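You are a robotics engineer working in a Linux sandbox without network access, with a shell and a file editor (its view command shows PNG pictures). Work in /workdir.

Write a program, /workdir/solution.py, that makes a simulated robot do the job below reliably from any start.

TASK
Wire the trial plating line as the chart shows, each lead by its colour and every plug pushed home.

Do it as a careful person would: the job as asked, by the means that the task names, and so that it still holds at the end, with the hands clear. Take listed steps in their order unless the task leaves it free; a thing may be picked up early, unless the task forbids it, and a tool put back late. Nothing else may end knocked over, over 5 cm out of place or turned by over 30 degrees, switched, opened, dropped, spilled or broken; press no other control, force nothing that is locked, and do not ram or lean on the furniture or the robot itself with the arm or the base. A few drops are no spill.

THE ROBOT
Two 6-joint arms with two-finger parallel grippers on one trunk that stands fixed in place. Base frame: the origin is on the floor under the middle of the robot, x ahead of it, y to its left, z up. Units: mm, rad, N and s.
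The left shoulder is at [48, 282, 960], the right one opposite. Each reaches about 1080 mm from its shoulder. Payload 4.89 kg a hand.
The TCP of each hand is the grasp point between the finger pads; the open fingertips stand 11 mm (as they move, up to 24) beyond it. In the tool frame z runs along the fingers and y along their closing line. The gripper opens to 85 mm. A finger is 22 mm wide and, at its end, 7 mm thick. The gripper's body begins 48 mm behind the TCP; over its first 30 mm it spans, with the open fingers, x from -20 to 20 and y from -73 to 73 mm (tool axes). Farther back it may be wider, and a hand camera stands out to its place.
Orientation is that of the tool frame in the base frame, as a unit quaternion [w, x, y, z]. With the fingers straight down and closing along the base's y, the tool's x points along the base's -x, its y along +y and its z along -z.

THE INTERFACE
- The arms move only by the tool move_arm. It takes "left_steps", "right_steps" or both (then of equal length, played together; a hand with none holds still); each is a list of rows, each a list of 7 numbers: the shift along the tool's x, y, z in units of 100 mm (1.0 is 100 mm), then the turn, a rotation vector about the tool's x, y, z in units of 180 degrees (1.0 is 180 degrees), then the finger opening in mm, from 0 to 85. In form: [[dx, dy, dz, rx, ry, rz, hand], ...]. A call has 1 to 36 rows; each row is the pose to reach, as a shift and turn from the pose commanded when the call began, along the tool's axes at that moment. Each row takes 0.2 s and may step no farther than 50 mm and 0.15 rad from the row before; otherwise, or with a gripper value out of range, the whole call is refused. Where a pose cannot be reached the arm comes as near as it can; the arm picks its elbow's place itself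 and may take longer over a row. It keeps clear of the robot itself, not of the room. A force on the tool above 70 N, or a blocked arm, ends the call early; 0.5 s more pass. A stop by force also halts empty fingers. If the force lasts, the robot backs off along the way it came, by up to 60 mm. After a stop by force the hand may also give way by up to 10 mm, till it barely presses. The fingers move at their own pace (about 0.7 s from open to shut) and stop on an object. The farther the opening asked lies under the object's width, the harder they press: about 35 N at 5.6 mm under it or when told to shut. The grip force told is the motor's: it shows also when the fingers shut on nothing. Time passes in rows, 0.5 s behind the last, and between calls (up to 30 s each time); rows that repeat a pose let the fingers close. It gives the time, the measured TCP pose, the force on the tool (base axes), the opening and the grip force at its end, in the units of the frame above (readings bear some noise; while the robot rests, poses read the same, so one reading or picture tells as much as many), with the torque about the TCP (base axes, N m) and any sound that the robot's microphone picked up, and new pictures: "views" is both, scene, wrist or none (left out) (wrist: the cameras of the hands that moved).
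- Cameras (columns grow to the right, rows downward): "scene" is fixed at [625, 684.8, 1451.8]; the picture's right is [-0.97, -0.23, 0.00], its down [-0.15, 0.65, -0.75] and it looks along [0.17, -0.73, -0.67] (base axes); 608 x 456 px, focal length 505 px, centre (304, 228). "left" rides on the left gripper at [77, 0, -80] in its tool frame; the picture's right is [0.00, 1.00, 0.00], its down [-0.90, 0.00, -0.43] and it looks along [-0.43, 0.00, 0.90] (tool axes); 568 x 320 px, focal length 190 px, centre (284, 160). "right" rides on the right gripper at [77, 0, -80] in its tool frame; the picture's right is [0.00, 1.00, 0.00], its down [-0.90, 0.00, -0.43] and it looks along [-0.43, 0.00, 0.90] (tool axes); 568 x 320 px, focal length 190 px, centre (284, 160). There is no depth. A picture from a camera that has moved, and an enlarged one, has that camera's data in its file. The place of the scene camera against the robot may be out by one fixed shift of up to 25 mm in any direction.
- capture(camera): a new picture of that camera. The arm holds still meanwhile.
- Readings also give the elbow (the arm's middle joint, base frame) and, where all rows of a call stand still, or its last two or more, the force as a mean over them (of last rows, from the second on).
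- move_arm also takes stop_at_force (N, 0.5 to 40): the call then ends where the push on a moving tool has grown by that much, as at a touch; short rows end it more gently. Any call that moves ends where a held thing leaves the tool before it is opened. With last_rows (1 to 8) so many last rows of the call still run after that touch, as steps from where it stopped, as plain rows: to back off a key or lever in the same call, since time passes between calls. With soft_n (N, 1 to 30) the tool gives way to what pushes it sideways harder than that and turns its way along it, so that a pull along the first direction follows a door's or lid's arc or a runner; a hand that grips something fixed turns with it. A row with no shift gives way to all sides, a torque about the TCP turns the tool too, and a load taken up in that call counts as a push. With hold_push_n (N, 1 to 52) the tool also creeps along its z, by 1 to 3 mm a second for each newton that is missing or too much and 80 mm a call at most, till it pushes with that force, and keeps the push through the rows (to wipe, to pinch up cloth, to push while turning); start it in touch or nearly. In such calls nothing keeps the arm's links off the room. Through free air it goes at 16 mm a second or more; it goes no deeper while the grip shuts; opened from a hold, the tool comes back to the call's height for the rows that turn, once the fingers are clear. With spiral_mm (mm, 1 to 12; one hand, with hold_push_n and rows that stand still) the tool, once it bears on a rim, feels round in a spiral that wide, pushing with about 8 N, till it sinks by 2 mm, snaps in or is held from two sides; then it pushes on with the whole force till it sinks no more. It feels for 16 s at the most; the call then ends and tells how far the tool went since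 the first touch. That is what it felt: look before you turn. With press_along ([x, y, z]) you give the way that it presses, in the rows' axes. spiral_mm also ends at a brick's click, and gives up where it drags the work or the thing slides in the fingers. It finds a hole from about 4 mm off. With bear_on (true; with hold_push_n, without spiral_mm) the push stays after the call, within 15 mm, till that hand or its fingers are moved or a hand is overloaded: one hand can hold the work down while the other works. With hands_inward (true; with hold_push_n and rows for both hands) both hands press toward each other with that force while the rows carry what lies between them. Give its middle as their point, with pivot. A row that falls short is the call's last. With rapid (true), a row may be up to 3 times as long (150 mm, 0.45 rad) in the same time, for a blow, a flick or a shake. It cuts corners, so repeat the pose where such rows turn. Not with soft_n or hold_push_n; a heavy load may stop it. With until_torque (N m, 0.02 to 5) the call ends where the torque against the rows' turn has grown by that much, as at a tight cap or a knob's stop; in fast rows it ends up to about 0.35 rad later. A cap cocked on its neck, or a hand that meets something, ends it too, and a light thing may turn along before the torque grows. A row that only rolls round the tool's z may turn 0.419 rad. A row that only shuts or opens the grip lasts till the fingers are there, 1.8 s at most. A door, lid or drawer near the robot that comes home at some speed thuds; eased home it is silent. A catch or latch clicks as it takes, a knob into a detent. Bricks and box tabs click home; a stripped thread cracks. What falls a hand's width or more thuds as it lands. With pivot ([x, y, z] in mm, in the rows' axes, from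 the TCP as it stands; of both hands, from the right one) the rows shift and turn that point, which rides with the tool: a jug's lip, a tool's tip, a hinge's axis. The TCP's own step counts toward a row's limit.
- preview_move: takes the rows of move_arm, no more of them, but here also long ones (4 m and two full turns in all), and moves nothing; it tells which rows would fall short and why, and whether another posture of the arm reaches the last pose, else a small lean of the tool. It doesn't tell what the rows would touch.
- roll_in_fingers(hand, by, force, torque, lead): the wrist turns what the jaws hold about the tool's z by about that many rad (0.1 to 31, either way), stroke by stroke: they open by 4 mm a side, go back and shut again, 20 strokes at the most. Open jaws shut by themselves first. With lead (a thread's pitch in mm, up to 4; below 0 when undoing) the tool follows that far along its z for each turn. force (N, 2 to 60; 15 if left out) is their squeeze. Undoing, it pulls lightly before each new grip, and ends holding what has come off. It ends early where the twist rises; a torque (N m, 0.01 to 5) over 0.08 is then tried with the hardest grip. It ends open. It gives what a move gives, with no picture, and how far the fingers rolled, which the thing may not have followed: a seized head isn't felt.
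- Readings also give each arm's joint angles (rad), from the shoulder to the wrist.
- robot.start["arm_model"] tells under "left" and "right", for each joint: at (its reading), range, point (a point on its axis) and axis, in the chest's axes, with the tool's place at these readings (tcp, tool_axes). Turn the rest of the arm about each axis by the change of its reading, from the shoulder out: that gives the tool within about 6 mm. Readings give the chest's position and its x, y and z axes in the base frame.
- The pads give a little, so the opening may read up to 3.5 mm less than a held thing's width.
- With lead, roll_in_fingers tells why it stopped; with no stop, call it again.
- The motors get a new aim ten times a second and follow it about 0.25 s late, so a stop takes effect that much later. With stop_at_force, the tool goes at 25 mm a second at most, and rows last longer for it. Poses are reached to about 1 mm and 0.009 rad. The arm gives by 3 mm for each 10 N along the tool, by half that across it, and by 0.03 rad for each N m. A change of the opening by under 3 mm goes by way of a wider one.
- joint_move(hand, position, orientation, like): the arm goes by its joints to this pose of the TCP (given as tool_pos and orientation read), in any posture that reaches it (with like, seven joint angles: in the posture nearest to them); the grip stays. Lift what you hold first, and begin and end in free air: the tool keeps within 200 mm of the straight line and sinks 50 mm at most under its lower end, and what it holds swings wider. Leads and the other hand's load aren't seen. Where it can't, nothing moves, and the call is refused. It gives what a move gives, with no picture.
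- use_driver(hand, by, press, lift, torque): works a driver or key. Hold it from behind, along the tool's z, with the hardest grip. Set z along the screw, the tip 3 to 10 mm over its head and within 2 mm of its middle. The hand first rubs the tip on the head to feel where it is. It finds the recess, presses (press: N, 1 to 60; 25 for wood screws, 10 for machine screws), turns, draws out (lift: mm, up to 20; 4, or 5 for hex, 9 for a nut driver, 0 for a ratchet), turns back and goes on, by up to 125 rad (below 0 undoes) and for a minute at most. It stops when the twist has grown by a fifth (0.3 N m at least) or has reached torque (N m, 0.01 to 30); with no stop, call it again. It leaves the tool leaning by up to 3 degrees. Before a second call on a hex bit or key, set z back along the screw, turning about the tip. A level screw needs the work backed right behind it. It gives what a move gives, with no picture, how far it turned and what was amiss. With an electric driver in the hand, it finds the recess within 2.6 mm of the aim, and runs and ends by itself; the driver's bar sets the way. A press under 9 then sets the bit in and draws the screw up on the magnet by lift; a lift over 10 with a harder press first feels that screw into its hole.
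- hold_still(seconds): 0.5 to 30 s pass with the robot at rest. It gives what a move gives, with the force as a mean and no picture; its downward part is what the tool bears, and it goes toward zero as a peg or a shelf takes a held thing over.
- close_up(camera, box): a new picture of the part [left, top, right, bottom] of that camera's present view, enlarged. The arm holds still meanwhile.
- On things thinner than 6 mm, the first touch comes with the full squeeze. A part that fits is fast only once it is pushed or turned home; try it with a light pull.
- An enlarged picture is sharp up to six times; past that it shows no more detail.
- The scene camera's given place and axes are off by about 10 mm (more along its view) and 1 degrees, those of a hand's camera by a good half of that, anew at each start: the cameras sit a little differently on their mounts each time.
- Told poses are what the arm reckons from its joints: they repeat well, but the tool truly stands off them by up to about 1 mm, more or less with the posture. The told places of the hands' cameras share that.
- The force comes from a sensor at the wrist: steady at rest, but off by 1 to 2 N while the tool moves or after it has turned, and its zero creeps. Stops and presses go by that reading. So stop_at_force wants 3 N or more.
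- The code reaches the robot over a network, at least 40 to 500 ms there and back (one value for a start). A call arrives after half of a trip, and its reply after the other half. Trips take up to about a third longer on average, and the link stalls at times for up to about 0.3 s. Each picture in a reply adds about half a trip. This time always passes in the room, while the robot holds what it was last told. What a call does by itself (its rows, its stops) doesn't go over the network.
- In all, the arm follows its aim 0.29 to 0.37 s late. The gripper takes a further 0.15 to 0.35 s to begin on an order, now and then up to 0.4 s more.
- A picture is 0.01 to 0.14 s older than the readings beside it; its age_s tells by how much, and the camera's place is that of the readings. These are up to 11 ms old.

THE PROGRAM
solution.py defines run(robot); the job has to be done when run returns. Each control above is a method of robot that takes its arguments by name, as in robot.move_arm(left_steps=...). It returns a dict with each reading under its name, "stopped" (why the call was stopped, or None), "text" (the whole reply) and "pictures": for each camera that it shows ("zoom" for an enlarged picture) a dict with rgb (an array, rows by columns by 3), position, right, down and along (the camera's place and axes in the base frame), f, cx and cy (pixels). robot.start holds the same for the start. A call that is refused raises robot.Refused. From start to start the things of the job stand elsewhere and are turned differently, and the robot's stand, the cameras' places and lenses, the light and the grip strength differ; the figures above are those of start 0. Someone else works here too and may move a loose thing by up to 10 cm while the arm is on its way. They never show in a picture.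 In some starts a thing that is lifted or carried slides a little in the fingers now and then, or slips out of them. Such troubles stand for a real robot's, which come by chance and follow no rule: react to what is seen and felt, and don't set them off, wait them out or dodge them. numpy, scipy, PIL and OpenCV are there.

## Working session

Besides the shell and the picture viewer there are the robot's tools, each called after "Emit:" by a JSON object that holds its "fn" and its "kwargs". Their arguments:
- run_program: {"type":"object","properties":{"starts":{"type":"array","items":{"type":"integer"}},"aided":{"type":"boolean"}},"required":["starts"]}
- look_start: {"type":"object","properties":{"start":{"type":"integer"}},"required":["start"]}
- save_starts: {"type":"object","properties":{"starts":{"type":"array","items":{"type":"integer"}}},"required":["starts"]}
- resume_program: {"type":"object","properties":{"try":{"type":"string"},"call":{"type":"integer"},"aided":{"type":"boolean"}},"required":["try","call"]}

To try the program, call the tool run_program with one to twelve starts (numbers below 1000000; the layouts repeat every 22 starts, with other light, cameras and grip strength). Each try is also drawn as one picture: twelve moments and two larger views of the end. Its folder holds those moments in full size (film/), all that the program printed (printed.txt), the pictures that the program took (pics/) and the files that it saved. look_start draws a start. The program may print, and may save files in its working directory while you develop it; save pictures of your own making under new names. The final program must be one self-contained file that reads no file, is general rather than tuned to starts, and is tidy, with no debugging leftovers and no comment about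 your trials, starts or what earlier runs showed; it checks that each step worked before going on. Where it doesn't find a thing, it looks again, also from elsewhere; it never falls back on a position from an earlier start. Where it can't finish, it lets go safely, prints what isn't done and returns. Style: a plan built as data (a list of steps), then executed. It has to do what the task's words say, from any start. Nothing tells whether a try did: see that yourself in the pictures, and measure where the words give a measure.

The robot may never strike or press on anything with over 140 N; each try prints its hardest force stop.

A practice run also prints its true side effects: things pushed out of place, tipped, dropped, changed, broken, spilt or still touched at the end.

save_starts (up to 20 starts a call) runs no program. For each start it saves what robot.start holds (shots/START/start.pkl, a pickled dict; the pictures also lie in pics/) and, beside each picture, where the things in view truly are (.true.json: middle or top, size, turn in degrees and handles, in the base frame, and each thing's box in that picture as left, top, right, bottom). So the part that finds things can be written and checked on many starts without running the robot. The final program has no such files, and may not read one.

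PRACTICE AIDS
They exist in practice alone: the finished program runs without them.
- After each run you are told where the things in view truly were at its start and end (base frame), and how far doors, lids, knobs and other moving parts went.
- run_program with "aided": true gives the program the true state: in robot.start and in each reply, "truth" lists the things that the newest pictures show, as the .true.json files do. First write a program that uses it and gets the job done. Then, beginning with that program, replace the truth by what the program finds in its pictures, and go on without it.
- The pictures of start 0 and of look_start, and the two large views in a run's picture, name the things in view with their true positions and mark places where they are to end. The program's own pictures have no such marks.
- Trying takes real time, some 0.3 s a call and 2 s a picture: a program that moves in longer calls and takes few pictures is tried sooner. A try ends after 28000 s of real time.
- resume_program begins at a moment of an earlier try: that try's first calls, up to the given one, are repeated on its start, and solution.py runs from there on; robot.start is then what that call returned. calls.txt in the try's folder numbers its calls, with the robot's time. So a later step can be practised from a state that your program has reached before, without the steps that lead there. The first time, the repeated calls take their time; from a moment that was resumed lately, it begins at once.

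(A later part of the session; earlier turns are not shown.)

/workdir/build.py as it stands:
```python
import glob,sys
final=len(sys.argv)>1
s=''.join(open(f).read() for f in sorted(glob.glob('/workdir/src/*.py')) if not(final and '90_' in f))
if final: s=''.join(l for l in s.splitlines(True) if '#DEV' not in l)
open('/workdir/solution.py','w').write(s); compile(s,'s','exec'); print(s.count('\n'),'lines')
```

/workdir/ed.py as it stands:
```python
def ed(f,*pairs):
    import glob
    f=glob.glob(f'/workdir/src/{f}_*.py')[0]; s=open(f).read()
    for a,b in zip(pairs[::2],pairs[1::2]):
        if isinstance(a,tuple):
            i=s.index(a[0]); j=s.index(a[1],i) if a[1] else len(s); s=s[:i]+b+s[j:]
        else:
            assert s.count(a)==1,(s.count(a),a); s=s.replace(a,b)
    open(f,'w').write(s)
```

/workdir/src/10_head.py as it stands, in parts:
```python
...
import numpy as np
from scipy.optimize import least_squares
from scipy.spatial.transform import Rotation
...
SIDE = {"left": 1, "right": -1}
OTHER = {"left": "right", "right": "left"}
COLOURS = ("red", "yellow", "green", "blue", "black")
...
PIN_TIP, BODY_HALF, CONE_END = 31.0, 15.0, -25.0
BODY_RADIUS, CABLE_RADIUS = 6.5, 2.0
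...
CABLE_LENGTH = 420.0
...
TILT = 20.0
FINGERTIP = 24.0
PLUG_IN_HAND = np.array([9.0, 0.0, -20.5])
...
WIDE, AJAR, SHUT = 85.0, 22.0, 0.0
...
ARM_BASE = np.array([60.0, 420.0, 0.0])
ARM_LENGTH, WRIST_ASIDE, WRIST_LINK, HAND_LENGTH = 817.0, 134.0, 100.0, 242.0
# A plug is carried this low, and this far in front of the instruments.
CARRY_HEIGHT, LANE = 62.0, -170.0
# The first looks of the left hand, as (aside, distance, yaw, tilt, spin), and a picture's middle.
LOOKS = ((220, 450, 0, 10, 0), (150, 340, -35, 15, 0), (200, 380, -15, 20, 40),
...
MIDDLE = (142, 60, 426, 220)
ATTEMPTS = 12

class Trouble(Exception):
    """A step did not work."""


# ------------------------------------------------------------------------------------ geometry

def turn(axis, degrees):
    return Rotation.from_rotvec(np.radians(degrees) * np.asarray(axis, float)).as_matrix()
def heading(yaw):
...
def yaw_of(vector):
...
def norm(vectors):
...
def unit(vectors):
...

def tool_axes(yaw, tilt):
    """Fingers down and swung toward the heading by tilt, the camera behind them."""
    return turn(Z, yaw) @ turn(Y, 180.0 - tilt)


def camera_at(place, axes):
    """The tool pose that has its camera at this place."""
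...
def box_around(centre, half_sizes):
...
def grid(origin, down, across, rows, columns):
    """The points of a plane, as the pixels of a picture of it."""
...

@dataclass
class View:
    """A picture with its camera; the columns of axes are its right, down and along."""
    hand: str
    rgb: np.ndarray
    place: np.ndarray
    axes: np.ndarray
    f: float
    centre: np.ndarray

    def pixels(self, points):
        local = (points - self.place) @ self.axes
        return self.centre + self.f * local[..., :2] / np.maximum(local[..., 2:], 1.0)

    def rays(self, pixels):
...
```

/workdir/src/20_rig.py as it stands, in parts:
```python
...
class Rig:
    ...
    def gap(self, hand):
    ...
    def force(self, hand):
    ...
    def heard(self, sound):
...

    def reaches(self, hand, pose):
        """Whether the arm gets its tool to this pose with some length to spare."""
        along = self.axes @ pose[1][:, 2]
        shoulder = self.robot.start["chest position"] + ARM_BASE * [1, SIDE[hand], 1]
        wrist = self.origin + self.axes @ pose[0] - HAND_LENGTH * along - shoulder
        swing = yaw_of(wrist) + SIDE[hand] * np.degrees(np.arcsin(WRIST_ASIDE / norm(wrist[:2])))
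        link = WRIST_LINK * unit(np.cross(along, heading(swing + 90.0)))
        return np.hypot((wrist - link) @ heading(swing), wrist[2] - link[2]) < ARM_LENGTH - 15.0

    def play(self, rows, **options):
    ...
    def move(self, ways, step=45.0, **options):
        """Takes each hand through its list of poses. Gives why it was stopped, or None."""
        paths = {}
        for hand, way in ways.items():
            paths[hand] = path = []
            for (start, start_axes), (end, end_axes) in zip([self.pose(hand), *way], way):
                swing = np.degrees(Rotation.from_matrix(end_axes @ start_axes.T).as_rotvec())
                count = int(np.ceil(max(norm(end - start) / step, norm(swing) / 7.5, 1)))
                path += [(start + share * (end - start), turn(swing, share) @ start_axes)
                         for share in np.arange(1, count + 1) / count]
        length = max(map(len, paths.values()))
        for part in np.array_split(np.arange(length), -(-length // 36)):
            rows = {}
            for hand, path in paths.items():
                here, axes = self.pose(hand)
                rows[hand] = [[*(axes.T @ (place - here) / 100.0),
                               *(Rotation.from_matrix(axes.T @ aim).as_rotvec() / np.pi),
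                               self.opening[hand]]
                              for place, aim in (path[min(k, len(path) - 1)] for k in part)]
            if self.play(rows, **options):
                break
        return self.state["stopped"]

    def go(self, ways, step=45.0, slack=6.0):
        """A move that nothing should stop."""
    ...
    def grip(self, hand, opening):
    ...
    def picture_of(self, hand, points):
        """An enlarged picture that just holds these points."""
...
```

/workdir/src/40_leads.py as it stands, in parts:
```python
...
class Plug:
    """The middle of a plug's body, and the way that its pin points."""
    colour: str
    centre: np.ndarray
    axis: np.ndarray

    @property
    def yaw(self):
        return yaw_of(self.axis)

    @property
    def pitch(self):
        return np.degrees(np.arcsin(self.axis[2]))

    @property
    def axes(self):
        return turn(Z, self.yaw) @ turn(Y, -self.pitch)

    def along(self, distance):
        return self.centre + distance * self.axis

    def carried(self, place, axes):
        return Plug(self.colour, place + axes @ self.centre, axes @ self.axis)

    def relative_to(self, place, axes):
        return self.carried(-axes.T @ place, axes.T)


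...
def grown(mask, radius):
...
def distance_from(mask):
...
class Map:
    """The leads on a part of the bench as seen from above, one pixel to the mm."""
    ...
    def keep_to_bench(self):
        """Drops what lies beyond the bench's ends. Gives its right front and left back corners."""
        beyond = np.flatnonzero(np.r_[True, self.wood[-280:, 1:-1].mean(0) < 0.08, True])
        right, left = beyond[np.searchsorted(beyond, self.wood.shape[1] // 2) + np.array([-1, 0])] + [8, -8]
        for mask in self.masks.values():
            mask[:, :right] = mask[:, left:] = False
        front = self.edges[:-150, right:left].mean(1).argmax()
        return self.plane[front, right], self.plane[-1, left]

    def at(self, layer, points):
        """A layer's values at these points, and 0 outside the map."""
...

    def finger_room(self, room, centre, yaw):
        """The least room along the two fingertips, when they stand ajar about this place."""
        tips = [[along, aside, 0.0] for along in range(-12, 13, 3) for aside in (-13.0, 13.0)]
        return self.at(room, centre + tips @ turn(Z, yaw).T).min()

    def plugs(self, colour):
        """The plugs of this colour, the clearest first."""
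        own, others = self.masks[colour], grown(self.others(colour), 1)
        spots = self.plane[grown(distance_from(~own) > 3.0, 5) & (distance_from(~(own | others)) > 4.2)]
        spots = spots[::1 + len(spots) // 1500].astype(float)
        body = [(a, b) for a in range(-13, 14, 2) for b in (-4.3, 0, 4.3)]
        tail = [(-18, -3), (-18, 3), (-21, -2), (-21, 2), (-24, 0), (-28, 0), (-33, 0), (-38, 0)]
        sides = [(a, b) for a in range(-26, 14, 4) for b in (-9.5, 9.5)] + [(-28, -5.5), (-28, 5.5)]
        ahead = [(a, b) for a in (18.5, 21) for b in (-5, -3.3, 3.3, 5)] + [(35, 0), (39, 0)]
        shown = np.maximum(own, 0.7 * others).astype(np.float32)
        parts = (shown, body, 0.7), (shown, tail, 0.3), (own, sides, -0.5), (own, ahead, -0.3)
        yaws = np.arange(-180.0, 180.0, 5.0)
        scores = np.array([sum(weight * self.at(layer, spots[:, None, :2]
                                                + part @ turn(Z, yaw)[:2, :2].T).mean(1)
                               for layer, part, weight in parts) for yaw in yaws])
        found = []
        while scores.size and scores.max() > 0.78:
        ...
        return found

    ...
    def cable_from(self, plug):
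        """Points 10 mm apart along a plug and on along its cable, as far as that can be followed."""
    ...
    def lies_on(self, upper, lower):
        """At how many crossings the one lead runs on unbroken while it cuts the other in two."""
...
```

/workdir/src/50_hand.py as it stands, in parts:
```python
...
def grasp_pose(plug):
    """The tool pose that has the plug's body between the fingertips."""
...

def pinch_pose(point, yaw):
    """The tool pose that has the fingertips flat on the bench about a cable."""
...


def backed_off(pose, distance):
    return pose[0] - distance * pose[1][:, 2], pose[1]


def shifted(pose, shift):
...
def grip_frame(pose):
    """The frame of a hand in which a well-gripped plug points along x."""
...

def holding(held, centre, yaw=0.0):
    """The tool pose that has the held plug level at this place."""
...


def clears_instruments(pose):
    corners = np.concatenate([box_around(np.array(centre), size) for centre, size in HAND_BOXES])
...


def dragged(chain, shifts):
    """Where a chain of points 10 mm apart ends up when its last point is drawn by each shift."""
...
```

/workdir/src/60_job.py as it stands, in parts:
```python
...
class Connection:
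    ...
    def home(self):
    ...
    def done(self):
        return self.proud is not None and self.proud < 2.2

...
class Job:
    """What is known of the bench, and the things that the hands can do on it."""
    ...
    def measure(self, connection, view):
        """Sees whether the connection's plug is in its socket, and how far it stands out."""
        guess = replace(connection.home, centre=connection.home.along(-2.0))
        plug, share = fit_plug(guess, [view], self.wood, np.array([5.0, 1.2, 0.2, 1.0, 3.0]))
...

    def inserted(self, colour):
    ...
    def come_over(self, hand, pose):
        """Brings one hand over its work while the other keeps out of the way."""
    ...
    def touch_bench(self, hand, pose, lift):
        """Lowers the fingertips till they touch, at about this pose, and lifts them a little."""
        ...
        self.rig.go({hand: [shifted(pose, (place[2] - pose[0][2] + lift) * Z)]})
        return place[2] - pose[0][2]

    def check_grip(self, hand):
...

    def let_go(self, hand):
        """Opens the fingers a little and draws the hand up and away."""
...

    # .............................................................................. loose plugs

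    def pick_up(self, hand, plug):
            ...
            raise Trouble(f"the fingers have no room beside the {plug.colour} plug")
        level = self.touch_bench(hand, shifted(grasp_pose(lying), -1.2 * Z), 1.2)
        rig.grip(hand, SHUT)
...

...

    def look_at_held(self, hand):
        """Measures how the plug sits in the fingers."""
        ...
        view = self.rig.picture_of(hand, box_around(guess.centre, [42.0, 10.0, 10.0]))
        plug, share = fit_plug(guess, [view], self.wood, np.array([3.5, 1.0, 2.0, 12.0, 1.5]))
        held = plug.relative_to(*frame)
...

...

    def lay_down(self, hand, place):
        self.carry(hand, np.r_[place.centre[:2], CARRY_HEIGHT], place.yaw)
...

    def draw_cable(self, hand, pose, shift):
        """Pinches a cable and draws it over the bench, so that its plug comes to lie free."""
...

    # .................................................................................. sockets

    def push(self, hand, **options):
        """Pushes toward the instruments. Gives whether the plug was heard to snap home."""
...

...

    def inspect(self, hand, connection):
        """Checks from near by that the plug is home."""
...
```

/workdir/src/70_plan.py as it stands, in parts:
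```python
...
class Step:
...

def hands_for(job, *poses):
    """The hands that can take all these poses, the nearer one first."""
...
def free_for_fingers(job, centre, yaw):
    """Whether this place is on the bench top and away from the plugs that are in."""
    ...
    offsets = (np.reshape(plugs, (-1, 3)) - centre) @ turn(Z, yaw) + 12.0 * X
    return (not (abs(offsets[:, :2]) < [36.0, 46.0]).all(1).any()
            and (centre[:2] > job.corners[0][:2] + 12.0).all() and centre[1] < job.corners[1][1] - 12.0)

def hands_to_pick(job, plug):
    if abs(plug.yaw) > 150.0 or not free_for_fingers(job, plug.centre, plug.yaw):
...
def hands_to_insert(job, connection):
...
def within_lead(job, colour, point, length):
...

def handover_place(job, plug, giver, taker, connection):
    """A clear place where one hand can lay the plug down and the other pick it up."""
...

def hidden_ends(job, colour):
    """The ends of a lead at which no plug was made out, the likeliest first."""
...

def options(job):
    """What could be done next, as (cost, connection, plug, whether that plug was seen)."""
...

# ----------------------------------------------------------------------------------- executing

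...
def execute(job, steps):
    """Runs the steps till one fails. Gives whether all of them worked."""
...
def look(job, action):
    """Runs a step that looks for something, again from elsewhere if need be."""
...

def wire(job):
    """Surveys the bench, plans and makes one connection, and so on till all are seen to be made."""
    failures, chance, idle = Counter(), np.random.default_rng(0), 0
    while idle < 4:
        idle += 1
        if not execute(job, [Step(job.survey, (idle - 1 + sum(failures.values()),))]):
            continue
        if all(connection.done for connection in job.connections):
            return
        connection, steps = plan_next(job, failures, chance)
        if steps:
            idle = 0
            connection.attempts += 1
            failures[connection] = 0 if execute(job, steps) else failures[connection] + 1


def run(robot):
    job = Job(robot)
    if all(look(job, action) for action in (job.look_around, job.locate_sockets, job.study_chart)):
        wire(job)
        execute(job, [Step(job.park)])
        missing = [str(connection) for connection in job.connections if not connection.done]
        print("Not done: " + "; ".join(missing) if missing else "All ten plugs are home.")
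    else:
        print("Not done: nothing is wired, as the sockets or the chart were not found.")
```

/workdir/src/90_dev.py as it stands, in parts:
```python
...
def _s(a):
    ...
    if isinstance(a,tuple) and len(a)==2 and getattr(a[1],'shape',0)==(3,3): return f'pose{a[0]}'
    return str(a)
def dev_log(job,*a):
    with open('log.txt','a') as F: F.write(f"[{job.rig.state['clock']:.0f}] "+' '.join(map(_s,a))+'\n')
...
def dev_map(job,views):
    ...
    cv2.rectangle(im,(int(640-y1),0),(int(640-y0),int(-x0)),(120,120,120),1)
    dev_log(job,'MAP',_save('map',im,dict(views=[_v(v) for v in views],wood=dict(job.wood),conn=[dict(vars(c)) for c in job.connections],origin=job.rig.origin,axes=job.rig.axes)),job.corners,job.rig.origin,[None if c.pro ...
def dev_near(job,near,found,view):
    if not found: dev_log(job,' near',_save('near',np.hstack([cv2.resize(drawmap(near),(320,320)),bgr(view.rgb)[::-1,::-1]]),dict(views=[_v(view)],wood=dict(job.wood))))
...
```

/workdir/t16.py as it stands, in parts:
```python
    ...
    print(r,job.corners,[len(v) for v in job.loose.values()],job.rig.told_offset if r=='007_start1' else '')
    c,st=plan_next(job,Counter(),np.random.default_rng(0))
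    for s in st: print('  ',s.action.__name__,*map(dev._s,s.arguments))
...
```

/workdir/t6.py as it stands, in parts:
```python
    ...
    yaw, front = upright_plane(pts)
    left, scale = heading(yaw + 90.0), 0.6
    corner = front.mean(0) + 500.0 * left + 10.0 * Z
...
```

View /workdir/v/a.png

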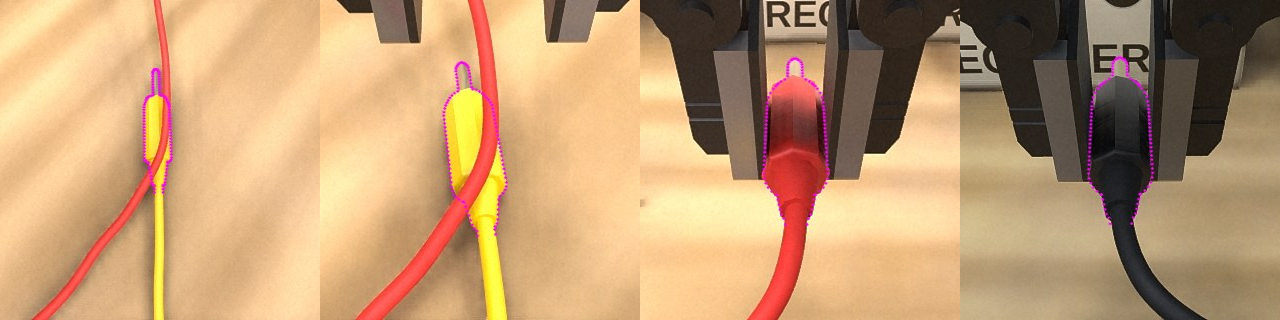

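View /workdir/v/b.png

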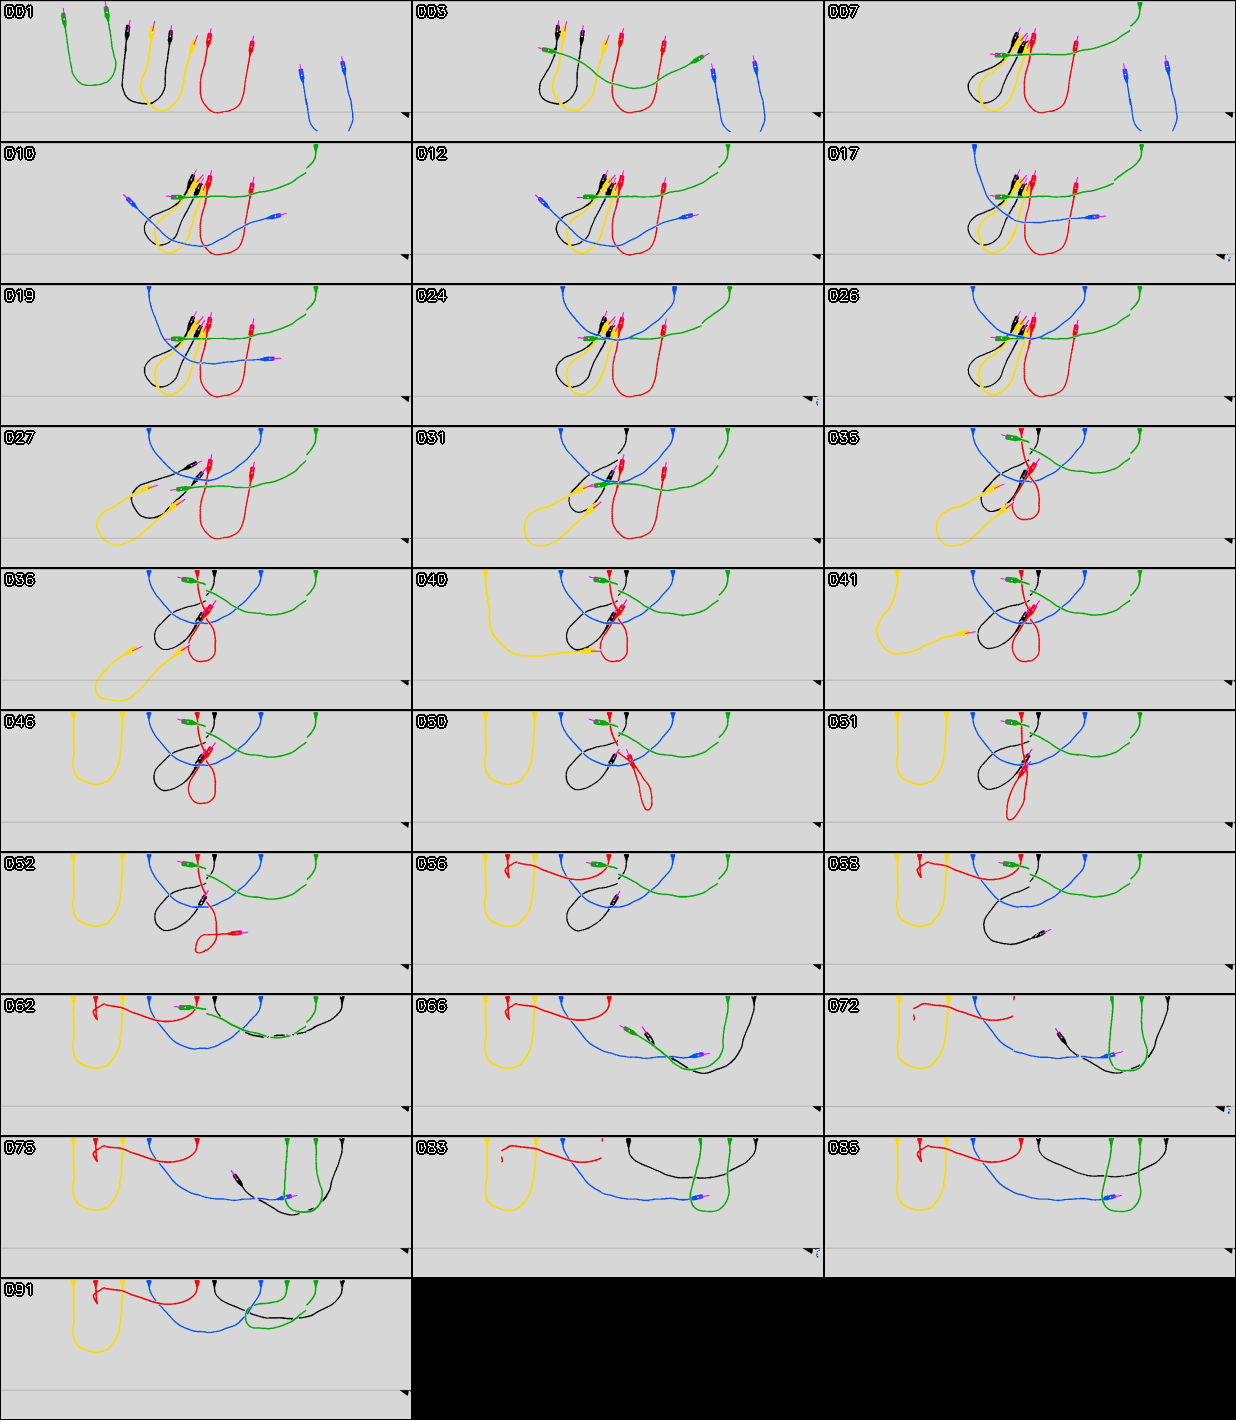

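```bash
cd /workdir && export OPENBLAS_NUM_THREADS=1 && cp -r src src_v1 && python3 - <<'E'
from ed import ed
ed(10,("# A plug is carried this low","# The first looks"),'''# The height at which a plug is brought to its socket, and that at which its lead hangs free.
CARRY_HEIGHT, HANGING_HEIGHT = 58.0, 540.0
# A pull of this many newtons means that a cable has caught.
CAUGHT = 6.0
''',"from scipy.optimize","from scipy.ndimage import median_filter\nfrom scipy.optimize")
ed(20,'''        shoulder = self.robot.start["chest position"] + ARM_BASE * [1, SIDE[hand], 1]
        wrist = self.origin + self.axes @ pose[0] - HAND_LENGTH * along - shoulder
''','''        wrist = pose[0] - HAND_LENGTH * along - self.shoulder(hand)
''',"along = self.axes @ pose[1][:, 2]","along = pose[1][:, 2]",
"    def reaches(",'''    def shoulder(self, hand):
        place = self.robot.start["chest position"] + ARM_BASE * [1, SIDE[hand], 1]
        return self.axes.T @ (place - self.origin)

    def reaches(''')
ed(40,("        beyond = np.flatnonzero","        for mask in self.masks.values():\n            mask[:, :right]"),
'''        share = self.wood[-280:, 1:-1].mean(0)
        beyond = np.flatnonzero(np.r_[1, (share < 0.08) | (median_filter(share, 61) < 0.5), 1])
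        middle = np.searchsorted(beyond, len(share) // 2)
        right, left = beyond[middle - 1] + 8, beyond[middle] - 8
''',
("    def finger_room","    def plugs("),'''    def finger_room(self, room, centre, yaw):
        """The least room under and between the fingertips, when they stand ajar about this place."""
        spots = grid([-12.0, -13.0, 0.0], 3.0 * X, 3.25 * Y, 9, 9)
        return self.at(room, centre + spots @ turn(Z, yaw).T).min()

''',
"    def carried(",'''    def moved(self, shift):
        return replace(self, centre=self.centre + shift)

    def carried(''')
ed(50,("def holding","def clears_instruments"),'''def holding(held, plug):
    """The tool pose that brings the held plug to where the given one is."""
    frame = plug.axes @ held.axes.T
    return plug.centre - frame @ held.centre, frame @ tool_axes(0.0, TILT)


def aloft(plug, spot, height, shoulder):
    """The plug with its cable end this high over a spot.

    The higher it is, the more it points up and away from the shoulder, which the arm reaches best.
    """
    share = np.clip((height - CARRY_HEIGHT) / 330.0, 0.0, 1.0)
    yaw = plug.yaw + share * (yaw_of(spot - shoulder) - plug.yaw)
    axis = turn(Z, yaw) @ turn(Y, -60.0 * share) @ X
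    return Plug(plug.colour, np.r_[spot[:2], height] - CONE_END * axis, axis)


def lifting_way(plug, spot, shoulder):
    """The way of a plug that peels its lead off the bench, ending over the lead's other end."""
    return [aloft(plug, plug.centre + share * (spot - plug.centre) - back * X, height, shoulder)
            for share, back, height in ((0.1, 45.0, 150.0), (0.5, 20.0, 300.0), (1.0, 0.0, 420.0),
                                        (1.0, 0.0, HANGING_HEIGHT))]


def laying_way(plug, curve, shoulder):
    """The way of a plug that lays its hanging lead along a curve, from the far pin's tip on."""
    laid = 10.0 * np.arange(len(curve) - 9)
    heights = CABLE_LENGTH + PIN_TIP - CONE_END - laid + np.minimum(0.4 * laid, 28.0)
    return [aloft(plug, spot, height, shoulder) for spot, height in zip(curve[::-1], heights)][::2]


def lead_curves(plug):
    """Bows in which a lead could lie behind this plug, as points 10 mm apart."""
    lengths = np.arange(0.0, CABLE_LENGTH + 30.0, 10.0)
    for bend, (start, span) in itertools.product(
            [*range(-220, -39, 10), *range(40, 221, 10)],
            ((0, 140), (0, 260), (0, 400), (50, 140), (50, 280), (100, 140), (100, 280), (150, 160))):
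        steps = 10.0 * heading(plug.yaw + 180.0 + bend * np.clip((lengths - start) / span, 0, 1))
        yield np.r_[plug.along(CONE_END)[:2], BODY_RADIUS] + np.cumsum(steps, axis=0)


''')
ed(60,"self.proud < 2.2","self.proud < 2.8",
"    @property\n    def done",'''    @property
    def waiting(self):
        return Plug(self.colour, np.array([-135.0, self.socket[1], CARRY_HEIGHT]), X)

    @property
    def done''',
"replace(connection.home, centre=connection.home.along(-2.0))","connection.home.moved(-2.0 * X)",
("    def let_go","    # .............................................................................. loose"),'''    def draw(self, hand, way):
        """Moves with a lead in the fingers, gently. If the lead catches, the hand goes back."""
        start = self.rig.pose(hand)
        stopped = self.rig.move({hand: way}, step=25.0, stop_at_force=CAUGHT)
        if stopped:
            if norm(self.rig.force(hand)) > CAUGHT / 2 or self.rig.gap(hand) > BODY_RADIUS:
                self.rig.move({hand: [start]}, step=25.0, stop_at_force=3.0 * CAUGHT)
            raise Trouble(f"the lead caught or slipped ({stopped})")

    def let_go(self, hand):
        """Opens the fingers a little and draws the hand up and away, minding that nothing hangs on."""
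        rig = self.rig
        rig.grip(hand, AJAR)
        self.held = None
        start = rig.pose(hand)
        clear = backed_off(start, max(130.0 - start[0][2], 20.0))
        for opening in (45.0, WIDE, WIDE):
            if not rig.move({hand: [clear]}, step=25.0, stop_at_force=CAUGHT):
                return
            rig.move({hand: [backed_off(start, 5.0)]}, step=10.0)
            rig.grip(hand, opening)
        raise Stuck(f"a cable hangs on the {hand} hand")

''',
("        level = self.touch_bench","    def look_at_held"),'''        self.touch_bench(hand, shifted(grasp_pose(lying), -0.6 * Z), 1.2)
        rig.grip(hand, SHUT)
        self.check_grip(hand)
        self.held = Plug(plug.colour, PLUG_IN_HAND, turn(Y, -plug.pitch) @ X)
        pose = shifted(rig.pose(hand), 2.0 * Z)
        if near.at(room, plug.along(23.0)) < 9.0:
            pose = shifted(pose, -20.0 * lying.axis)
        self.draw(hand, [pose, backed_off(pose, CARRY_HEIGHT)])

    def carry(self, hand, goal):
        """Takes the held plug to the goal, as high as its lead allows, the other plug being in."""
        here, way = self.held.carried(*grip_frame(self.rig.pose(hand))), []
        for share in (0.25, 0.75):
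            spot = here.centre + share * (goal.centre - here.centre)
            spot[0] = min(spot[0], -100.0)
            apart = max((norm((spot - c.socket)[:2]) for c in self.inserted(here.colour)), default=0.0)
            spot[2] = CARRY_HEIGHT + np.clip(0.7 * (CABLE_LENGTH - 50.0 - apart), 0.0, 80.0)
            way.append(Plug(here.colour, spot, heading(here.yaw + share * (goal.yaw - here.yaw))))
        self.draw(hand, [holding(self.held, plug) for plug in (*way, goal)])
        self.check_grip(hand)

    def lift_lead(self, hand, way):
        """Raises the held plug till its whole lead hangs clear of the others."""
        self.draw(hand, [holding(self.held, plug) for plug in way])
        self.check_grip(hand)
        dev_truth(self, hand, 4)#DEV

    def lay_lead(self, hand, way):
        """Takes the hanging lead over without making it swing, and lays it out on the bench."""
        rig = self.rig
        way = [holding(self.held, plug) for plug in way]
        start, over = rig.pose(hand), shifted(way[0], 55.0 * Z)
        shares = np.linspace(0.0, 1.0, 22)[1:]
        rig.go({hand: [between(start, over, share)
                       for share in shares - np.sin(2 * np.pi * shares) / (2 * np.pi)]}, slack=30.0)
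        dev_truth(self, hand, 3)#DEV
        rig.go({hand: way}, step=16.0)
        self.check_grip(hand)

''',
"np.array([3.5, 1.0, 2.0, 12.0, 1.5])","np.array([3.5, 1.0, 0.6, 12.0, 1.5])",
("    def lay_down","    def draw_cable"),"",
("    def draw_cable","    # .................................................................................. sockets"),'''    def draw_cable(self, hand, spot, shift):
        """Pinches a cable and draws it over the bench, so that its plug comes to lie free."""
        rig = self.rig
        self.come_over(hand, camera_at(spot.centre + 300.0 * Z, tool_axes(spot.yaw, 0.0)))
        view = rig.picture_of(hand, box_around(spot.centre, [55.0, 55.0, 0.0]))
        near = Map([view], self.wood, spot.centre - 70.0, spot.centre + 70.0)
        room = near.room(spot.colour, [spot.along(at) for at in range(-30, 31, 5)])
        if (near.at(distance_from(near.masks[spot.colour]), spot.centre) > 4.0
                or near.finger_room(room, spot.centre, spot.yaw) < 2.0):
            dev_near(self, near, [], view)#DEV
            raise Trouble(f"the {spot.colour} cable doesn't lie free where it was seen")
        pose = pinch_pose(spot)
        rig.go({hand: [backed_off(pose, 190.0), backed_off(pose, 60.0)]})
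        self.touch_bench(hand, pose, 0.8)
        rig.grip(hand, SHUT)
        dev_log(self, ' pinch', rig.gap(hand))#DEV
        if not 1.0 < rig.gap(hand) < 2.0 * CABLE_RADIUS + 1.0:
            raise Trouble("the fingers don't hold one cable")
        self.draw(hand, [shifted(pose, 18.0 * Z), shifted(pose, shift + 18.0 * Z)])
        self.let_go(hand)

''',
("    def push(self","    def inspect"),'''    def push(self, hand, force, spiral):
        """Feels for the hole and pushes the plug in. Gives whether it was heard to snap home."""
        self.rig.play({hand: [[0, 0, 0, 0, 0, 0, SHUT]] * 2}, hold_push_n=force, spiral_mm=spiral,
                      press_along=(self.rig.pose(hand)[1].T @ X).tolist())
        dev_log(self, ' push', str(self.rig.state['stopped']).split('): ')[-1][:25], self.rig.state.get('heard'), self.rig.state.get(f'the {hand} tool went since the first touch'))#DEV
        return self.rig.heard("snap")

    def press_on(self, hand):
        """Presses a plug that is well in its hole over the last bit. Gives whether it snapped."""
        self.rig.move({hand: [shifted(self.rig.pose(hand), 13.0 * X)]}, step=1.3, stop_at_force=30.0)
        dev_log(self, ' press_on', bool(self.rig.state['stopped']), self.rig.state.get('heard'), self.rig.force(hand))#DEV
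        snapped = self.rig.heard("snap")
        self.rig.move({hand: [shifted(self.rig.pose(hand), 0.15 * self.rig.force(hand))]})
        return snapped

    def plug_in(self, hand, connection):
        """Brings the held plug to its socket, feels for the hole and pushes the plug in."""
        rig = self.rig
        for spiral in (5.0, 8.0):
            self.look_at_held(hand)
            if not -22.0 < self.held.pitch < 9.0:
                raise Trouble("the plug sits askew in the fingers")
            touching = holding(self.held, connection.home.moved((BODY_HALF - PIN_TIP) * X))
            before, above = shifted(touching, -7.0 * X), shifted(touching, [-20.0, 0.0, 20.0])
            self.draw(hand, [above, before])
            rig.move({hand: [shifted(touching, 10.0 * X)]}, step=3.0, stop_at_force=4.0)
            dev_log(self, ' touch x', rig.pose(hand)[0] - touching[0])#DEV
            self.check_grip(hand)
            snapped = self.push(hand, 22.0, spiral)
            dev_log(self, ' depth', rig.pose(hand)[0] - touching[0])#DEV
            if snapped or rig.pose(hand)[0][0] - touching[0][0] > 7.0:
                if not snapped:
                    self.press_on(hand)
                connection.proud = np.inf
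                self.let_go(hand)
                return
            self.draw(hand, [before, above, holding(self.held, connection.waiting)])
        raise Trouble("the pin doesn't find the hole")

    def push_home(self, hand, connection):
        """Grips a plug that stands out of its socket and pushes it in."""
        pose = grasp_pose(connection.home.moved(-(connection.proud + 1.0) * X))
        self.come_over(hand, backed_off(pose, 150.0))
        self.rig.go({hand: [backed_off(pose, 40.0)]})
        if self.rig.move({hand: [pose]}, step=10.0, stop_at_force=CAUGHT):
            raise Trouble("something is in the fingers' way")
        self.rig.grip(hand, SHUT)
        self.check_grip(hand)
        self.press_on(hand)
        self.let_go(hand)

''',
"        return place[2] - pose[0][2]\n","")
ed(50,("def pinch_pose","def backed_off"),'''def pinch_pose(spot):
    """The tool pose that has the fingertips flat on the bench about a cable."""
    return np.r_[spot.centre[:2], FINGERTIP], tool_axes(spot.yaw, 0.0)


''')
ed(10,'''    """A step did not work."""
''','''    """A step did not work."""


class Stuck(Exception):
    """Going on would do harm."""
''',"def tool_axes",'''def swing(start, end):
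    """The turn from one pose to another, as a rotation vector."""
    return Rotation.from_matrix(end[1] @ start[1].T).as_rotvec(degrees=True)


def between(start, end, share):
    return start[0] + share * (end[0] - start[0]), turn(swing(start, end), share) @ start[1]


def tool_axes''')
ed(20,("            for (start, start_axes)","        length = max"),'''            for start, end in zip([self.pose(hand), *way], way):
                count = int(np.ceil(max(norm(end[0] - start[0]) / step, norm(swing(start, end)) / 7.5, 1)))
                path += [between(start, end, k / count) for k in range(1, count + 1)]
''',"        swing = yaw_of","        yaw = yaw_of","heading(swing + 90.0)","heading(yaw + 90.0)","heading(swing), wrist","heading(yaw), wrist")
ed(70,("def handover_place","def hidden_ends"),'''def on_bench(job, points, margin):
    (front, right, _), (back, left, _) = job.corners
    flat = np.reshape(points, (-1, 3))[:, :2]
    return ((flat > np.add([front, right], margin)) & (flat < np.add([back, left], -margin))).all()


def can_follow(job, hand, way):
    held = Plug(way[0].colour, PLUG_IN_HAND, X)
    return hand in hands_for(job, *(holding(held, plug) for plug in way))


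def room_about(job, room, plug):
    return job.map.at(room, np.array([plug.along(at) for at in (-20.0, 0.0, 25.0)])).min()


def handover_places(job, plug, giver, connection):
    """Clear places, the best first, where the giver can leave the plug for the other hand."""
    room = job.map.room(plug.colour, job.map.cable_from(plug)[:12])
    places = [Plug(plug.colour, np.array([x, y, BODY_RADIUS]), heading(yaw))
              for x in np.arange(job.corners[0][0] + 70.0, -90.0, 15.0)
              for y in np.arange(-300.0, 401.0, 15.0) for yaw in (-30.0, 0.0, 30.0)]

    def cost(place):
        return (-10.0 * min(room_about(job, room, place), 38.0) + 0.2 * abs(place.centre[0] + 150.0)
                + 0.1 * abs(place.yaw) + 0.1 * norm(place.centre - connection.socket))

    for place in sorted(places, key=cost):
        if (within_lead(job, plug.colour, place.centre, CABLE_LENGTH - 60.0)
                and giver in hands_to_pick(job, place)
                and OTHER[giver] in hands_to_pick(job, place.moved(50.0 * SIDE[giver] * Y))):
            yield place


def plan_laying(job, hand, end, partner):
    """How to lay a hanging lead behind this end, so that its other plug lies free for the partner.

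    Gives a cost and the held plug's way, or None.
    """
    room, takers = distance_from(job.map.others(end.colour)), hands_to_insert(job, partner)
    choices = []
    for curve in lead_curves(end):
        landed = Plug(end.colour, curve[-4], unit(curve[-1] - curve[-6]))
        if on_bench(job, curve, 15.0) and on_bench(job, curve[-6:], 45.0):
            wrong_side = (landed.centre - end.centre)[1] * (partner.socket - end.centre)[1] < 0.0
            choices.append((2.0 * max(45.0 - room_about(job, room, landed), 0.0) + 20.0 * wrong_side
                            + 0.04 * norm(landed.centre - partner.waiting.centre), curve, landed))
    for cost, curve, landed in sorted(choices, key=lambda choice: choice[0]):
        strays = [landed, *(Plug(end.colour, landed.centre + 20.0 * X, heading(landed.yaw + off))
                            for off in (-20.0, 20.0))]
        if any(all(taker in hands_to_pick(job, plug) for plug in strays) for taker in takers):
            way = laying_way(end, curve, job.rig.shoulder(hand))
            if can_follow(job, hand, [way[0].moved(55.0 * Z), *way[::2]]):
                way[0].landed = landed#DEV
                return cost, way
    return None


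def plan_lift(job, hand, plug):
    """How to lift a whole lead by this plug. Gives a cost and the plug's way, or None."""
    others = [p for p in job.loose[plug.colour] if p is not plug] or hidden_ends(job, plug.colour)
    far_end = (others or [plug])[0].along(BODY_HALF)
    spot = np.r_[np.clip(far_end[0], job.corners[0][0] + 60.0, -50.0), far_end[1:]]
    shoulder = job.rig.shoulder(hand)
    for short in range(0, 200, 20):
        way = lifting_way(plug, spot + short * unit((shoulder - spot) * [0.5, 1, 0]), shoulder)
        if can_follow(job, hand, way):
            return 0.2 * short, way
    return None


def ways_to_connect(job, connection, plug):
    """The ways to take this plug to its socket or on toward it, each as (cost, steps)."""
    room = job.map.room(plug.colour, [plug.along(at) for at in range(-40, 31, 5)])
    if job.map.finger_room(room, plug.centre, plug.yaw) < 4.5:
        return
    crowding = 0.5 * max(30.0 - room_about(job, room, plug), 0.0)
    partner = next(c for c in job.connections if c.colour == plug.colour and c is not connection)
    for hand in hands_to_pick(job, plug):
        if hand in hands_to_insert(job, connection):
            goals = [(0.0, connection.home, connection.waiting)]
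            finish = [Step(job.plug_in, (hand, connection)), Step(job.inspect, (hand, connection))]
        else:
            goals = [(45.0, place, place.moved((CARRY_HEIGHT - BODY_RADIUS) * Z)) for place
                     in itertools.islice(handover_places(job, plug, hand, connection), 0, 15, 5)]
            finish = [Step(job.set_down, (hand,))]
        for detour, end, goal in goals:
            if partner.proud is not None:
                yield crowding + detour, [Step(job.pick_up, (hand, plug)),
                                          Step(job.carry, (hand, goal)), *finish]
            elif (lift := plan_lift(job, hand, plug)) and (laying := plan_laying(job, hand, end, partner)):
                yield crowding + detour + lift[0] + laying[0], [
                    Step(job.pick_up, (hand, plug)), Step(job.lift_lead, (hand, lift[1])),
                    Step(job.lay_lead, (hand, [*laying[1], goal])), *finish]


def ways_to_free(job, plug, chance):
    """A way, if there is one, to draw a plug by its cable to where it can be gripped."""
    cable = job.map.cable_from(plug)
    room, own = job.map.room(plug.colour, cable), grown(job.map.masks[plug.colour], 2)
    shifts = np.concatenate([length * heading(np.arange(0.0, 360.0, 20.0)) for length in (50, 80, 120, 160)])
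    choices = []
    for index in range(6, len(cable) - 1):
        yaw = (yaw_of(cable[index - 1] - cable[index + 1]) + 90.0) % 180.0 - 90.0
        spot = Plug(plug.colour, cable[index], heading(yaw))
        clear = job.map.finger_room(room, spot.centre, yaw)
        if (clear < 5.0 or not job.map.at(own, spot.centre) or not hands_for(job, pinch_pose(spot))
                or not free_for_fingers(job, spot.centre, yaw)):
            continue
        for shift, chain in zip(shifts, dragged(cable[:index + 1], shifts)):
            moved = Plug(plug.colour, chain[1], unit(chain[0] - chain[3]))
            if (norm(moved.centre - plug.centre) > 25.0 and on_bench(job, chain[-1], 40.0)
                    and within_lead(job, plug.colour, chain[-1], CABLE_LENGTH - 10.0 * index - 10.0)):
                worth = (3.0 * min(room_about(job, room, moved), 40.0) + min(clear, 12.0)
                         - 2.0 * index - 0.1 * norm(shift) - 0.2 * abs(moved.yaw)
                         - 0.5 * max(moved.centre[0] + 90.0, 0.0) + chance.normal(0.0, 4.0))
                choices.append((worth, spot, shift, moved))
    choices.sort(key=lambda choice: -choice[0])
    for cost, strict in ((90.0, True), (150.0, False)):
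        for _, spot, shift, moved in choices:
            pinch = pinch_pose(spot)
            hands = hands_for(job, pinch, shifted(pinch, shift), backed_off(pinch, 190.0))
            if hands and (hands_to_pick(job, moved) or not strict):
                yield cost, [Step(job.draw_cable, (hands[0], spot, shift))]
                return


''',
("def options","# ----------------------------------------------------------------------------------- executing"),'''def lead_cost(job, colour):
    """Low for a lead that is begun, lies on top, and once wired would cover few loose plugs."""
    sides = [c.socket[1] for c in job.connections if c.colour == colour]
    strangers = [other for other in COLOURS if other != colour and len(job.inserted(other)) < 2]
    covered = sum(min(sides) - 20.0 < plug.centre[1] < max(sides) + 20.0
                  for other in strangers for plug in job.loose[other])
    under = sum(job.map.lies_on(other, colour) > 0 for other in strangers)
    return 70.0 * under + 15.0 * covered - 300.0 * len(job.inserted(colour))


def ways_to_go_on(job, colour, chance):
    """All that could be done next about this lead, each as (cost, steps)."""
    for connection in job.inserted(colour):
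        if not connection.done:
            for hand in hands_to_insert(job, connection):
                yield -500.0, [Step(job.push_home, (hand, connection)), Step(job.inspect, (hand, connection))]
    empty = [c for c in job.connections if c.colour == colour and c.proud is None]
    for connection, plug in itertools.product(empty, job.loose[colour]):
        yield from ways_to_connect(job, connection, plug)
    plugs = job.loose[colour]
    for plug in plugs if len(plugs) == len(empty) else (plugs + hidden_ends(job, colour))[:len(empty) + 1]:
        yield from ways_to_free(job, plug, chance)


def plan_next(job, history, chance):
    """The lead to work on next and the steps for it. What has failed before counts as dearer."""
    best, costs = (np.inf, None, []), {}
    for colour in COLOURS:
        tries = sum(past.colour == colour for past in history)
        if tries < ATTEMPTS and not all(c.done for c in job.connections if c.colour == colour):
            unseated = any(not c.done for c in job.inserted(colour))
            costs[colour] = lead_cost(job, colour) + 80.0 * max(tries - 6, 0) - 500.0 * unseated
    for colour in sorted(costs, key=costs.get):
        if costs[colour] >= best[0]:
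            break
        for cost, steps in ways_to_go_on(job, colour, chance):
            cost += costs[colour] + 50.0 * sum(past.failed_like(steps[0]) for past in history)
            best = min(best, (cost, colour, steps), key=lambda choice: choice[0])
    dev_log(job, 'options', costs, best[:2])#DEV
    return best[1:]


''',
"def hands_for",'''@dataclass
class Attempt:
    colour: str
    first: Step
    worked: bool

    def failed_like(self, step):
        """Whether this attempt failed, having begun like that step: on the same thing in the same place."""
        mine, theirs = self.first.arguments[1], step.arguments[1]
        return not self.worked and self.first.action == step.action and (
            norm(mine.centre - theirs.centre) < 20.0 if isinstance(mine, Plug) else mine is theirs)


def hands_for''',
("    return (not (abs(offsets","def hands_to_pick"),'''    return on_bench(job, centre, 12.0) and not (abs(offsets[:, :2]) < [36.0, 46.0]).all(1).any()


''',
("def wire(",None),'''def wire(job):
    """Surveys the bench, plans the next steps and runs them, till all plugs are seen to be home."""
    history, chance, idle = [], np.random.default_rng(0), 0
    while idle < 4:
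        again = idle + bool(history and not history[-1].worked)
        idle += 1
        if not execute(job, [Step(job.survey, (again,))]):
            continue
        if all(connection.done for connection in job.connections):
            return
        colour, steps = plan_next(job, history, chance)
        if steps:
            history.append(Attempt(colour, steps[0], execute(job, steps)))
            idle = 0


def run(robot):
    job = Job(robot)
    try:
        if all(look(job, action) for action in (job.look_around, job.locate_sockets, job.study_chart)):
            wire(job)
            execute(job, [Step(job.park)])
    except Stuck as reason:
        print(f"Stopped: {reason}")
    missing = [str(connection) for connection in job.connections if not connection.done]
    if not job.connections:
        print("Not done: nothing is wired, as the sockets or the chart were not found.")
    else:
        print("Not done: " + "; ".join(missing) if missing else "All ten plugs are home.")
''')
ed(90,"    return str(a)\n","    if isinstance(a,list) and a and isinstance(a[0],Plug): return _s(getattr(a[0],'landed',a[-1]))\n    if isinstance(a,Connection): return f'{a.colour}{a.number}'\n    return str(a)\n",
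"job.corners,job.rig.origin,","np.ravel(job.corners)[[0,1,4]],",
"def dev_near",'''def dev_truth(job,hand,n):
    if 'truth' in job.rig.robot.start:
        for k in range(n):
            T=job.rig.robot.capture(camera='scene')['truth']
            dev_log(job,' truth',job.held.carried(*grip_frame(job.rig.pose(hand))).along(CONE_END),[(np.array(t['centre'])-job.rig.origin,t.get('tilt')) for t in T if t['name']==job.held.colour+' plug'])
def dev_near''',
"[None if c.proud is None else round(float(c.proud),1) for c in job.connections]","' '.join('-' if c.proud is None else '%.1f'%c.proud for c in job.connections)")
s=open('t16.py').read()
s=s[:s.index("    c,st=plan_next")]+'''    c,st=plan_next(job,[],np.random.default_rng(0))
    for s in st: print('  ',s.action.__name__,*map(dev._s,s.arguments))
    print(time.time()-t0)
    for c in COLOURS:
        W=sorted(ways_to_go_on(job,c,np.random.default_rng(0)),key=lambda w:w[0]); print('    ',c,[(round(w[0]),w[1][0].arguments[0][0],dev._s(w[1][-1].arguments[-1])[:8]) for w in W[:5]])
'''
open('t16.py','w').write(s)
E
sed -i 's/^ATTEMPTS = 12/ATTEMPTS = 20/' src/10_head.py; python3 build.py; time python3 t16.py | cut -c1-200
```

```text
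1453 lines
007_start1 (array([-307., -603.,    6.], dtype=float32), array([ -1., 596.,   6.], dtype=float32)) [2, 2, 2, 2, 2] {'left': array([-0.3,  0.5,  0.1]), 'right': array([-1.7, -0.5, -0.4])}
options {'red': np.float64(75.0), 'yellow': np.float64(30.0), 'green': np.float64(15.0), 'blue': np.float64(75.0), 'black': np.float64(115.0)} (np.float64(70.10638340003453), 'green')
   pick_up left <green [-152.  402.    6.] yaw 25.0 pitch 0.0>
   lift_lead left <green [-73.17 298.79 561.65] yaw -11.8 pitch 60.0>
   lay_lead left <green [-76.75  22.4    6.5 ] yaw -10.0 pitch 0.0>
   set_down left
2.992595672607422
     red [(3, 'l', 'red5'), (3, 'l', 'red5'), (3, 'l', 'red2'), (3, 'l', 'red2'), (10, 'r', 'red5')]
     yellow [(90, 'l', '[ 13.89 '), (90, 'l', '[ 80.   ')]
     green [(55, 'l', 'left'), (55, 'l', 'left'), (81, 'l', 'left'), (81, 'l', 'left'), (88, 'l', 'left')]
     blue [(2, 'r', 'blue7'), (2, 'r', 'blue7'), (49, 'r', 'right'), (49, 'r', 'right'), (49, 'r', 'right')]
     black [(6, 'l', 'black6'), (6, 'r', 'black6'), (6, 'l', 'black6'), (6, 'r', 'black6'), (7, 'r', 'black10')]
007_start2 (array([-308., -632.,    6.], dtype=float32), array([ -1., 594.,   6.], dtype=float32)) [2, 2, 2, 2, 2] 
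options {'red': np.float64(60.0), 'yellow': np.float64(30.0), 'green': np.float64(30.0), 'blue': np.float64(60.0), 'black': np.float64(75.0)} (np.float64(34.625276530601674), 'yellow')
   pick_up left <yellow [-109.   37.    6.] yaw 0.0 pitch 0.0>
   lift_lead left <yellow [-81.87 -91.32 561.65] yaw -35.8 pitch 60.0>
   lay_lead left <yellow [-115.28  474.63    6.5 ] yaw 60.0 pitch 0.0>
   plug_in left yellow3
   inspect left yellow3
3.1994340419769287
     red [(7, 'r', 'red5'), (7, 'r', 'red5'), (10, 'l', 'red2'), (11, 'l', 'red5'), (52, 'r', 'right')]
     yellow [(5, 'l', 'yellow3'), (6, 'l', 'yellow1'), (53, 'r', 'right'), (75, 'r', 'right'), (79, 'r', 'right')]
     green [(73, 'l', 'left'), (73, 'l', 'left'), (83, 'l', 'left'), (83, 'l', 'left'), (90, 'l', '[-46.98 ')]
     blue [(2, 'r', 'blue7'), (2, 'r', 'blue7'), (48, 'r', 'right'), (48, 'r', 'right'), (62, 'r', 'right')]
     black [(4, 'r', 'black6'), (4, 'r', 'black6'), (12, 'r', 'black10'), (12, 'r', 'black10'), (20, 'l', 'black6')]
007_start7 (array([-307., -631.,    6.], dtype=float32), array([ -1., 631.,   6.], dtype=float32)) [2, 2, 2, 3, 2] 
options {'red': np.float64(145.0), 'yellow': np.float64(85.0), 'green': np.float64(30.0), 'blue': np.float64(145.0), 'black': np.float64(145.0)} (np.float64(37.7603799744375), 'green')
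   pick_up right <green [-140.  124.    6.] yaw -20.0 pitch 0.0>
   lift_lead right <green [-76.17 239.72 561.65] yaw 38.9 pitch 60.0>
   lay_lead right <green [ -83.25 -295.19    6.5 ] yaw 10.0 pitch 0.0>
   plug_in right green8
   inspect right green8
2.719294548034668
     red [(5, 'r', 'red5'), (61, 'r', 'right'), (62, 'r', 'right'), (67, 'r', 'right'), (90, 'r', '[ 80.   ')]
     yellow [(2, 'l', 'yellow3'), (4, 'l', 'yellow1'), (5, 'l', 'yellow3'), (7, 'l', 'yellow1'), (48, 'r', 'right')]
     green [(8, 'r', 'green8'), (9, 'r', 'green9'), (83, 'l', 'left'), (85, 'l', 'left'), (85, 'l', 'left')]
     blue [(18, 'r', 'blue7'), (21, 'r', 'blue7'), (49, 'r', 'right'), (52, 'r', 'right'), (90, 'r', '[-25.  -')]
     black [(4, 'r', 'black6'), (4, 'r', 'black6'), (10, 'r', 'black10'), (10, 'r', 'black10'), (18, 'l', 'black6')]
007_start12 (array([-307., -632.,    6.], dtype=float32), array([ -1., 591.,   6.], dtype=float32)) [2, 2, 2, 2, 2] 
options {'red': np.float64(75.0), 'yellow': np.float64(100.0), 'green': np.float64(15.0), 'blue': np.float64(60.0), 'black': np.float64(130.0)} (np.float64(18.17930110623255), 'green')
   pick_up right <green [-179.  297.    6.] yaw 15.0 pitch 0.0>
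   lift_lead right <green [-118.12  196.9   561.65] yaw 38.5 pitch 60.0>
   lay_lead right <green [-100.93 -342.96    6.5 ] yaw -10.0 pitch 0.0>
   plug_in right green8
   inspect right green8
2.905153274536133
     red [(3, 'l', 'red2'), (3, 'l', 'red2'), (4, 'l', 'red5'), (4, 'l', 'red5'), (8, 'r', 'red5')]
     yellow [(2, 'l', 'yellow3'), (2, 'l', 'yellow3'), (4, 'l', 'yellow1'), (4, 'l', 'yellow1'), (48, 'r', 'right')]
     green [(3, 'r', 'green8'), (5, 'r', 'green9'), (12, 'r', 'green8'), (14, 'r', 'green9'), (59, 'l', 'left')]
     blue [(2, 'r', 'blue7'), (2, 'r', 'blue7'), (48, 'r', 'right'), (48, 'r', 'right'), (48, 'r', 'right')]
     black [(6, 'l', 'black6'), (6, 'l', 'black6'), (10, 'r', 'black6'), (16, 'r', 'black10'), (51, 'l', 'left')]
007_start14 (array([-308., -632.,    6.], dtype=float32), array([ -1., 631.,   6.], dtype=float32)) [2, 1, 1, 2, 2] 
options {'red': np.float64(30.0), 'yellow': np.float64(30.0), 'green': np.float64(30.0), 'blue': np.float64(185.0), 'black': np.float64(60.0)} (np.float64(32.3291712773748), 'red')
   pick_up right <red [-175. -209.    6.] yaw 0.0 pitch 0.0>
   lift_lead right <red [-164.78  -81.37  561.65] yaw 23.7 pitch 60.0>
   lay_lead right <red [-153.56  297.16    6.5 ] yaw 70.0 pitch 0.0>
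   plug_in right red5
   inspect right red5
3.8668205738067627
     red [(2, 'r', 'red5'), (2, 'l', 'red5'), (2, 'r', 'red5'), (2, 'l', 'red5'), (4, 'l', 'red2')]
     yellow [(3, 'l', 'yellow1'), (8, 'l', 'yellow3'), (53, 'r', 'right'), (53, 'r', 'right'), (53, 'r', 'right')]
     green [(48, 'l', 'left'), (48, 'l', 'left'), (50, 'l', 'left'), (50, 'l', 'left'), (50, 'l', 'left')]
     blue [(2, 'l', 'blue4'), (10, 'r', 'blue7'), (10, 'r', 'blue7'), (48, 'r', 'right'), (48, 'r', 'right')]
     black [(2, 'r', 'black6'), (2, 'r', 'black10'), (5, 'l', 'black6'), (50, 'l', 'left'), (51, 'l', 'left')]
007_start19 (array([-309., -632.,    6.], dtype=float32), array([ -1., 594.,   6.], dtype=float32)) [2, 2, 2, 2, 2] 
options {'red': np.float64(90.0), 'yellow': np.float64(100.0), 'green': np.float64(15.0), 'blue': np.float64(90.0), 'black': np.float64(100.0)} (np.float64(23.990152203339484), 'green')
   pick_up right <green [-121.  166.    6.] yaw -5.0 pitch 0.0>
   lift_lead right <green [-86.71 292.99 561.65] yaw 41.6 pitch 60.0>
   lay_lead right <green [-100.93 -192.04    6.5 ] yaw 10.0 pitch 0.0>
   plug_in right green9
   inspect right green9
2.324995279312134
     red [(3, 'l', 'red2'), (3, 'l', 'red2'), (3, 'l', 'red5'), (3, 'l', 'red5'), (4, 'r', 'red5')]
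     yellow [(2, 'l', 'yellow3'), (2, 'l', 'yellow3'), (6, 'l', 'yellow1'), (6, 'l', 'yellow1'), (82, 'r', 'right')]
     green [(9, 'r', 'green9'), (11, 'r', 'green8'), (72, 'l', 'left'), (78, 'l', 'left'), (79, 'l', 'left')]
     blue [(9, 'r', 'blue7'), (9, 'r', 'blue7'), (49, 'r', 'right'), (49, 'r', 'right'), (51, 'r', 'right')]
     black [(6, 'r', 'black10'), (7, 'l', 'black6'), (7, 'r', 'black6'), (7, 'l', 'black6'), (61, 'l', 'left')]
real	0m42.065s
user	0m41.224s
sys	0m0.569s
```

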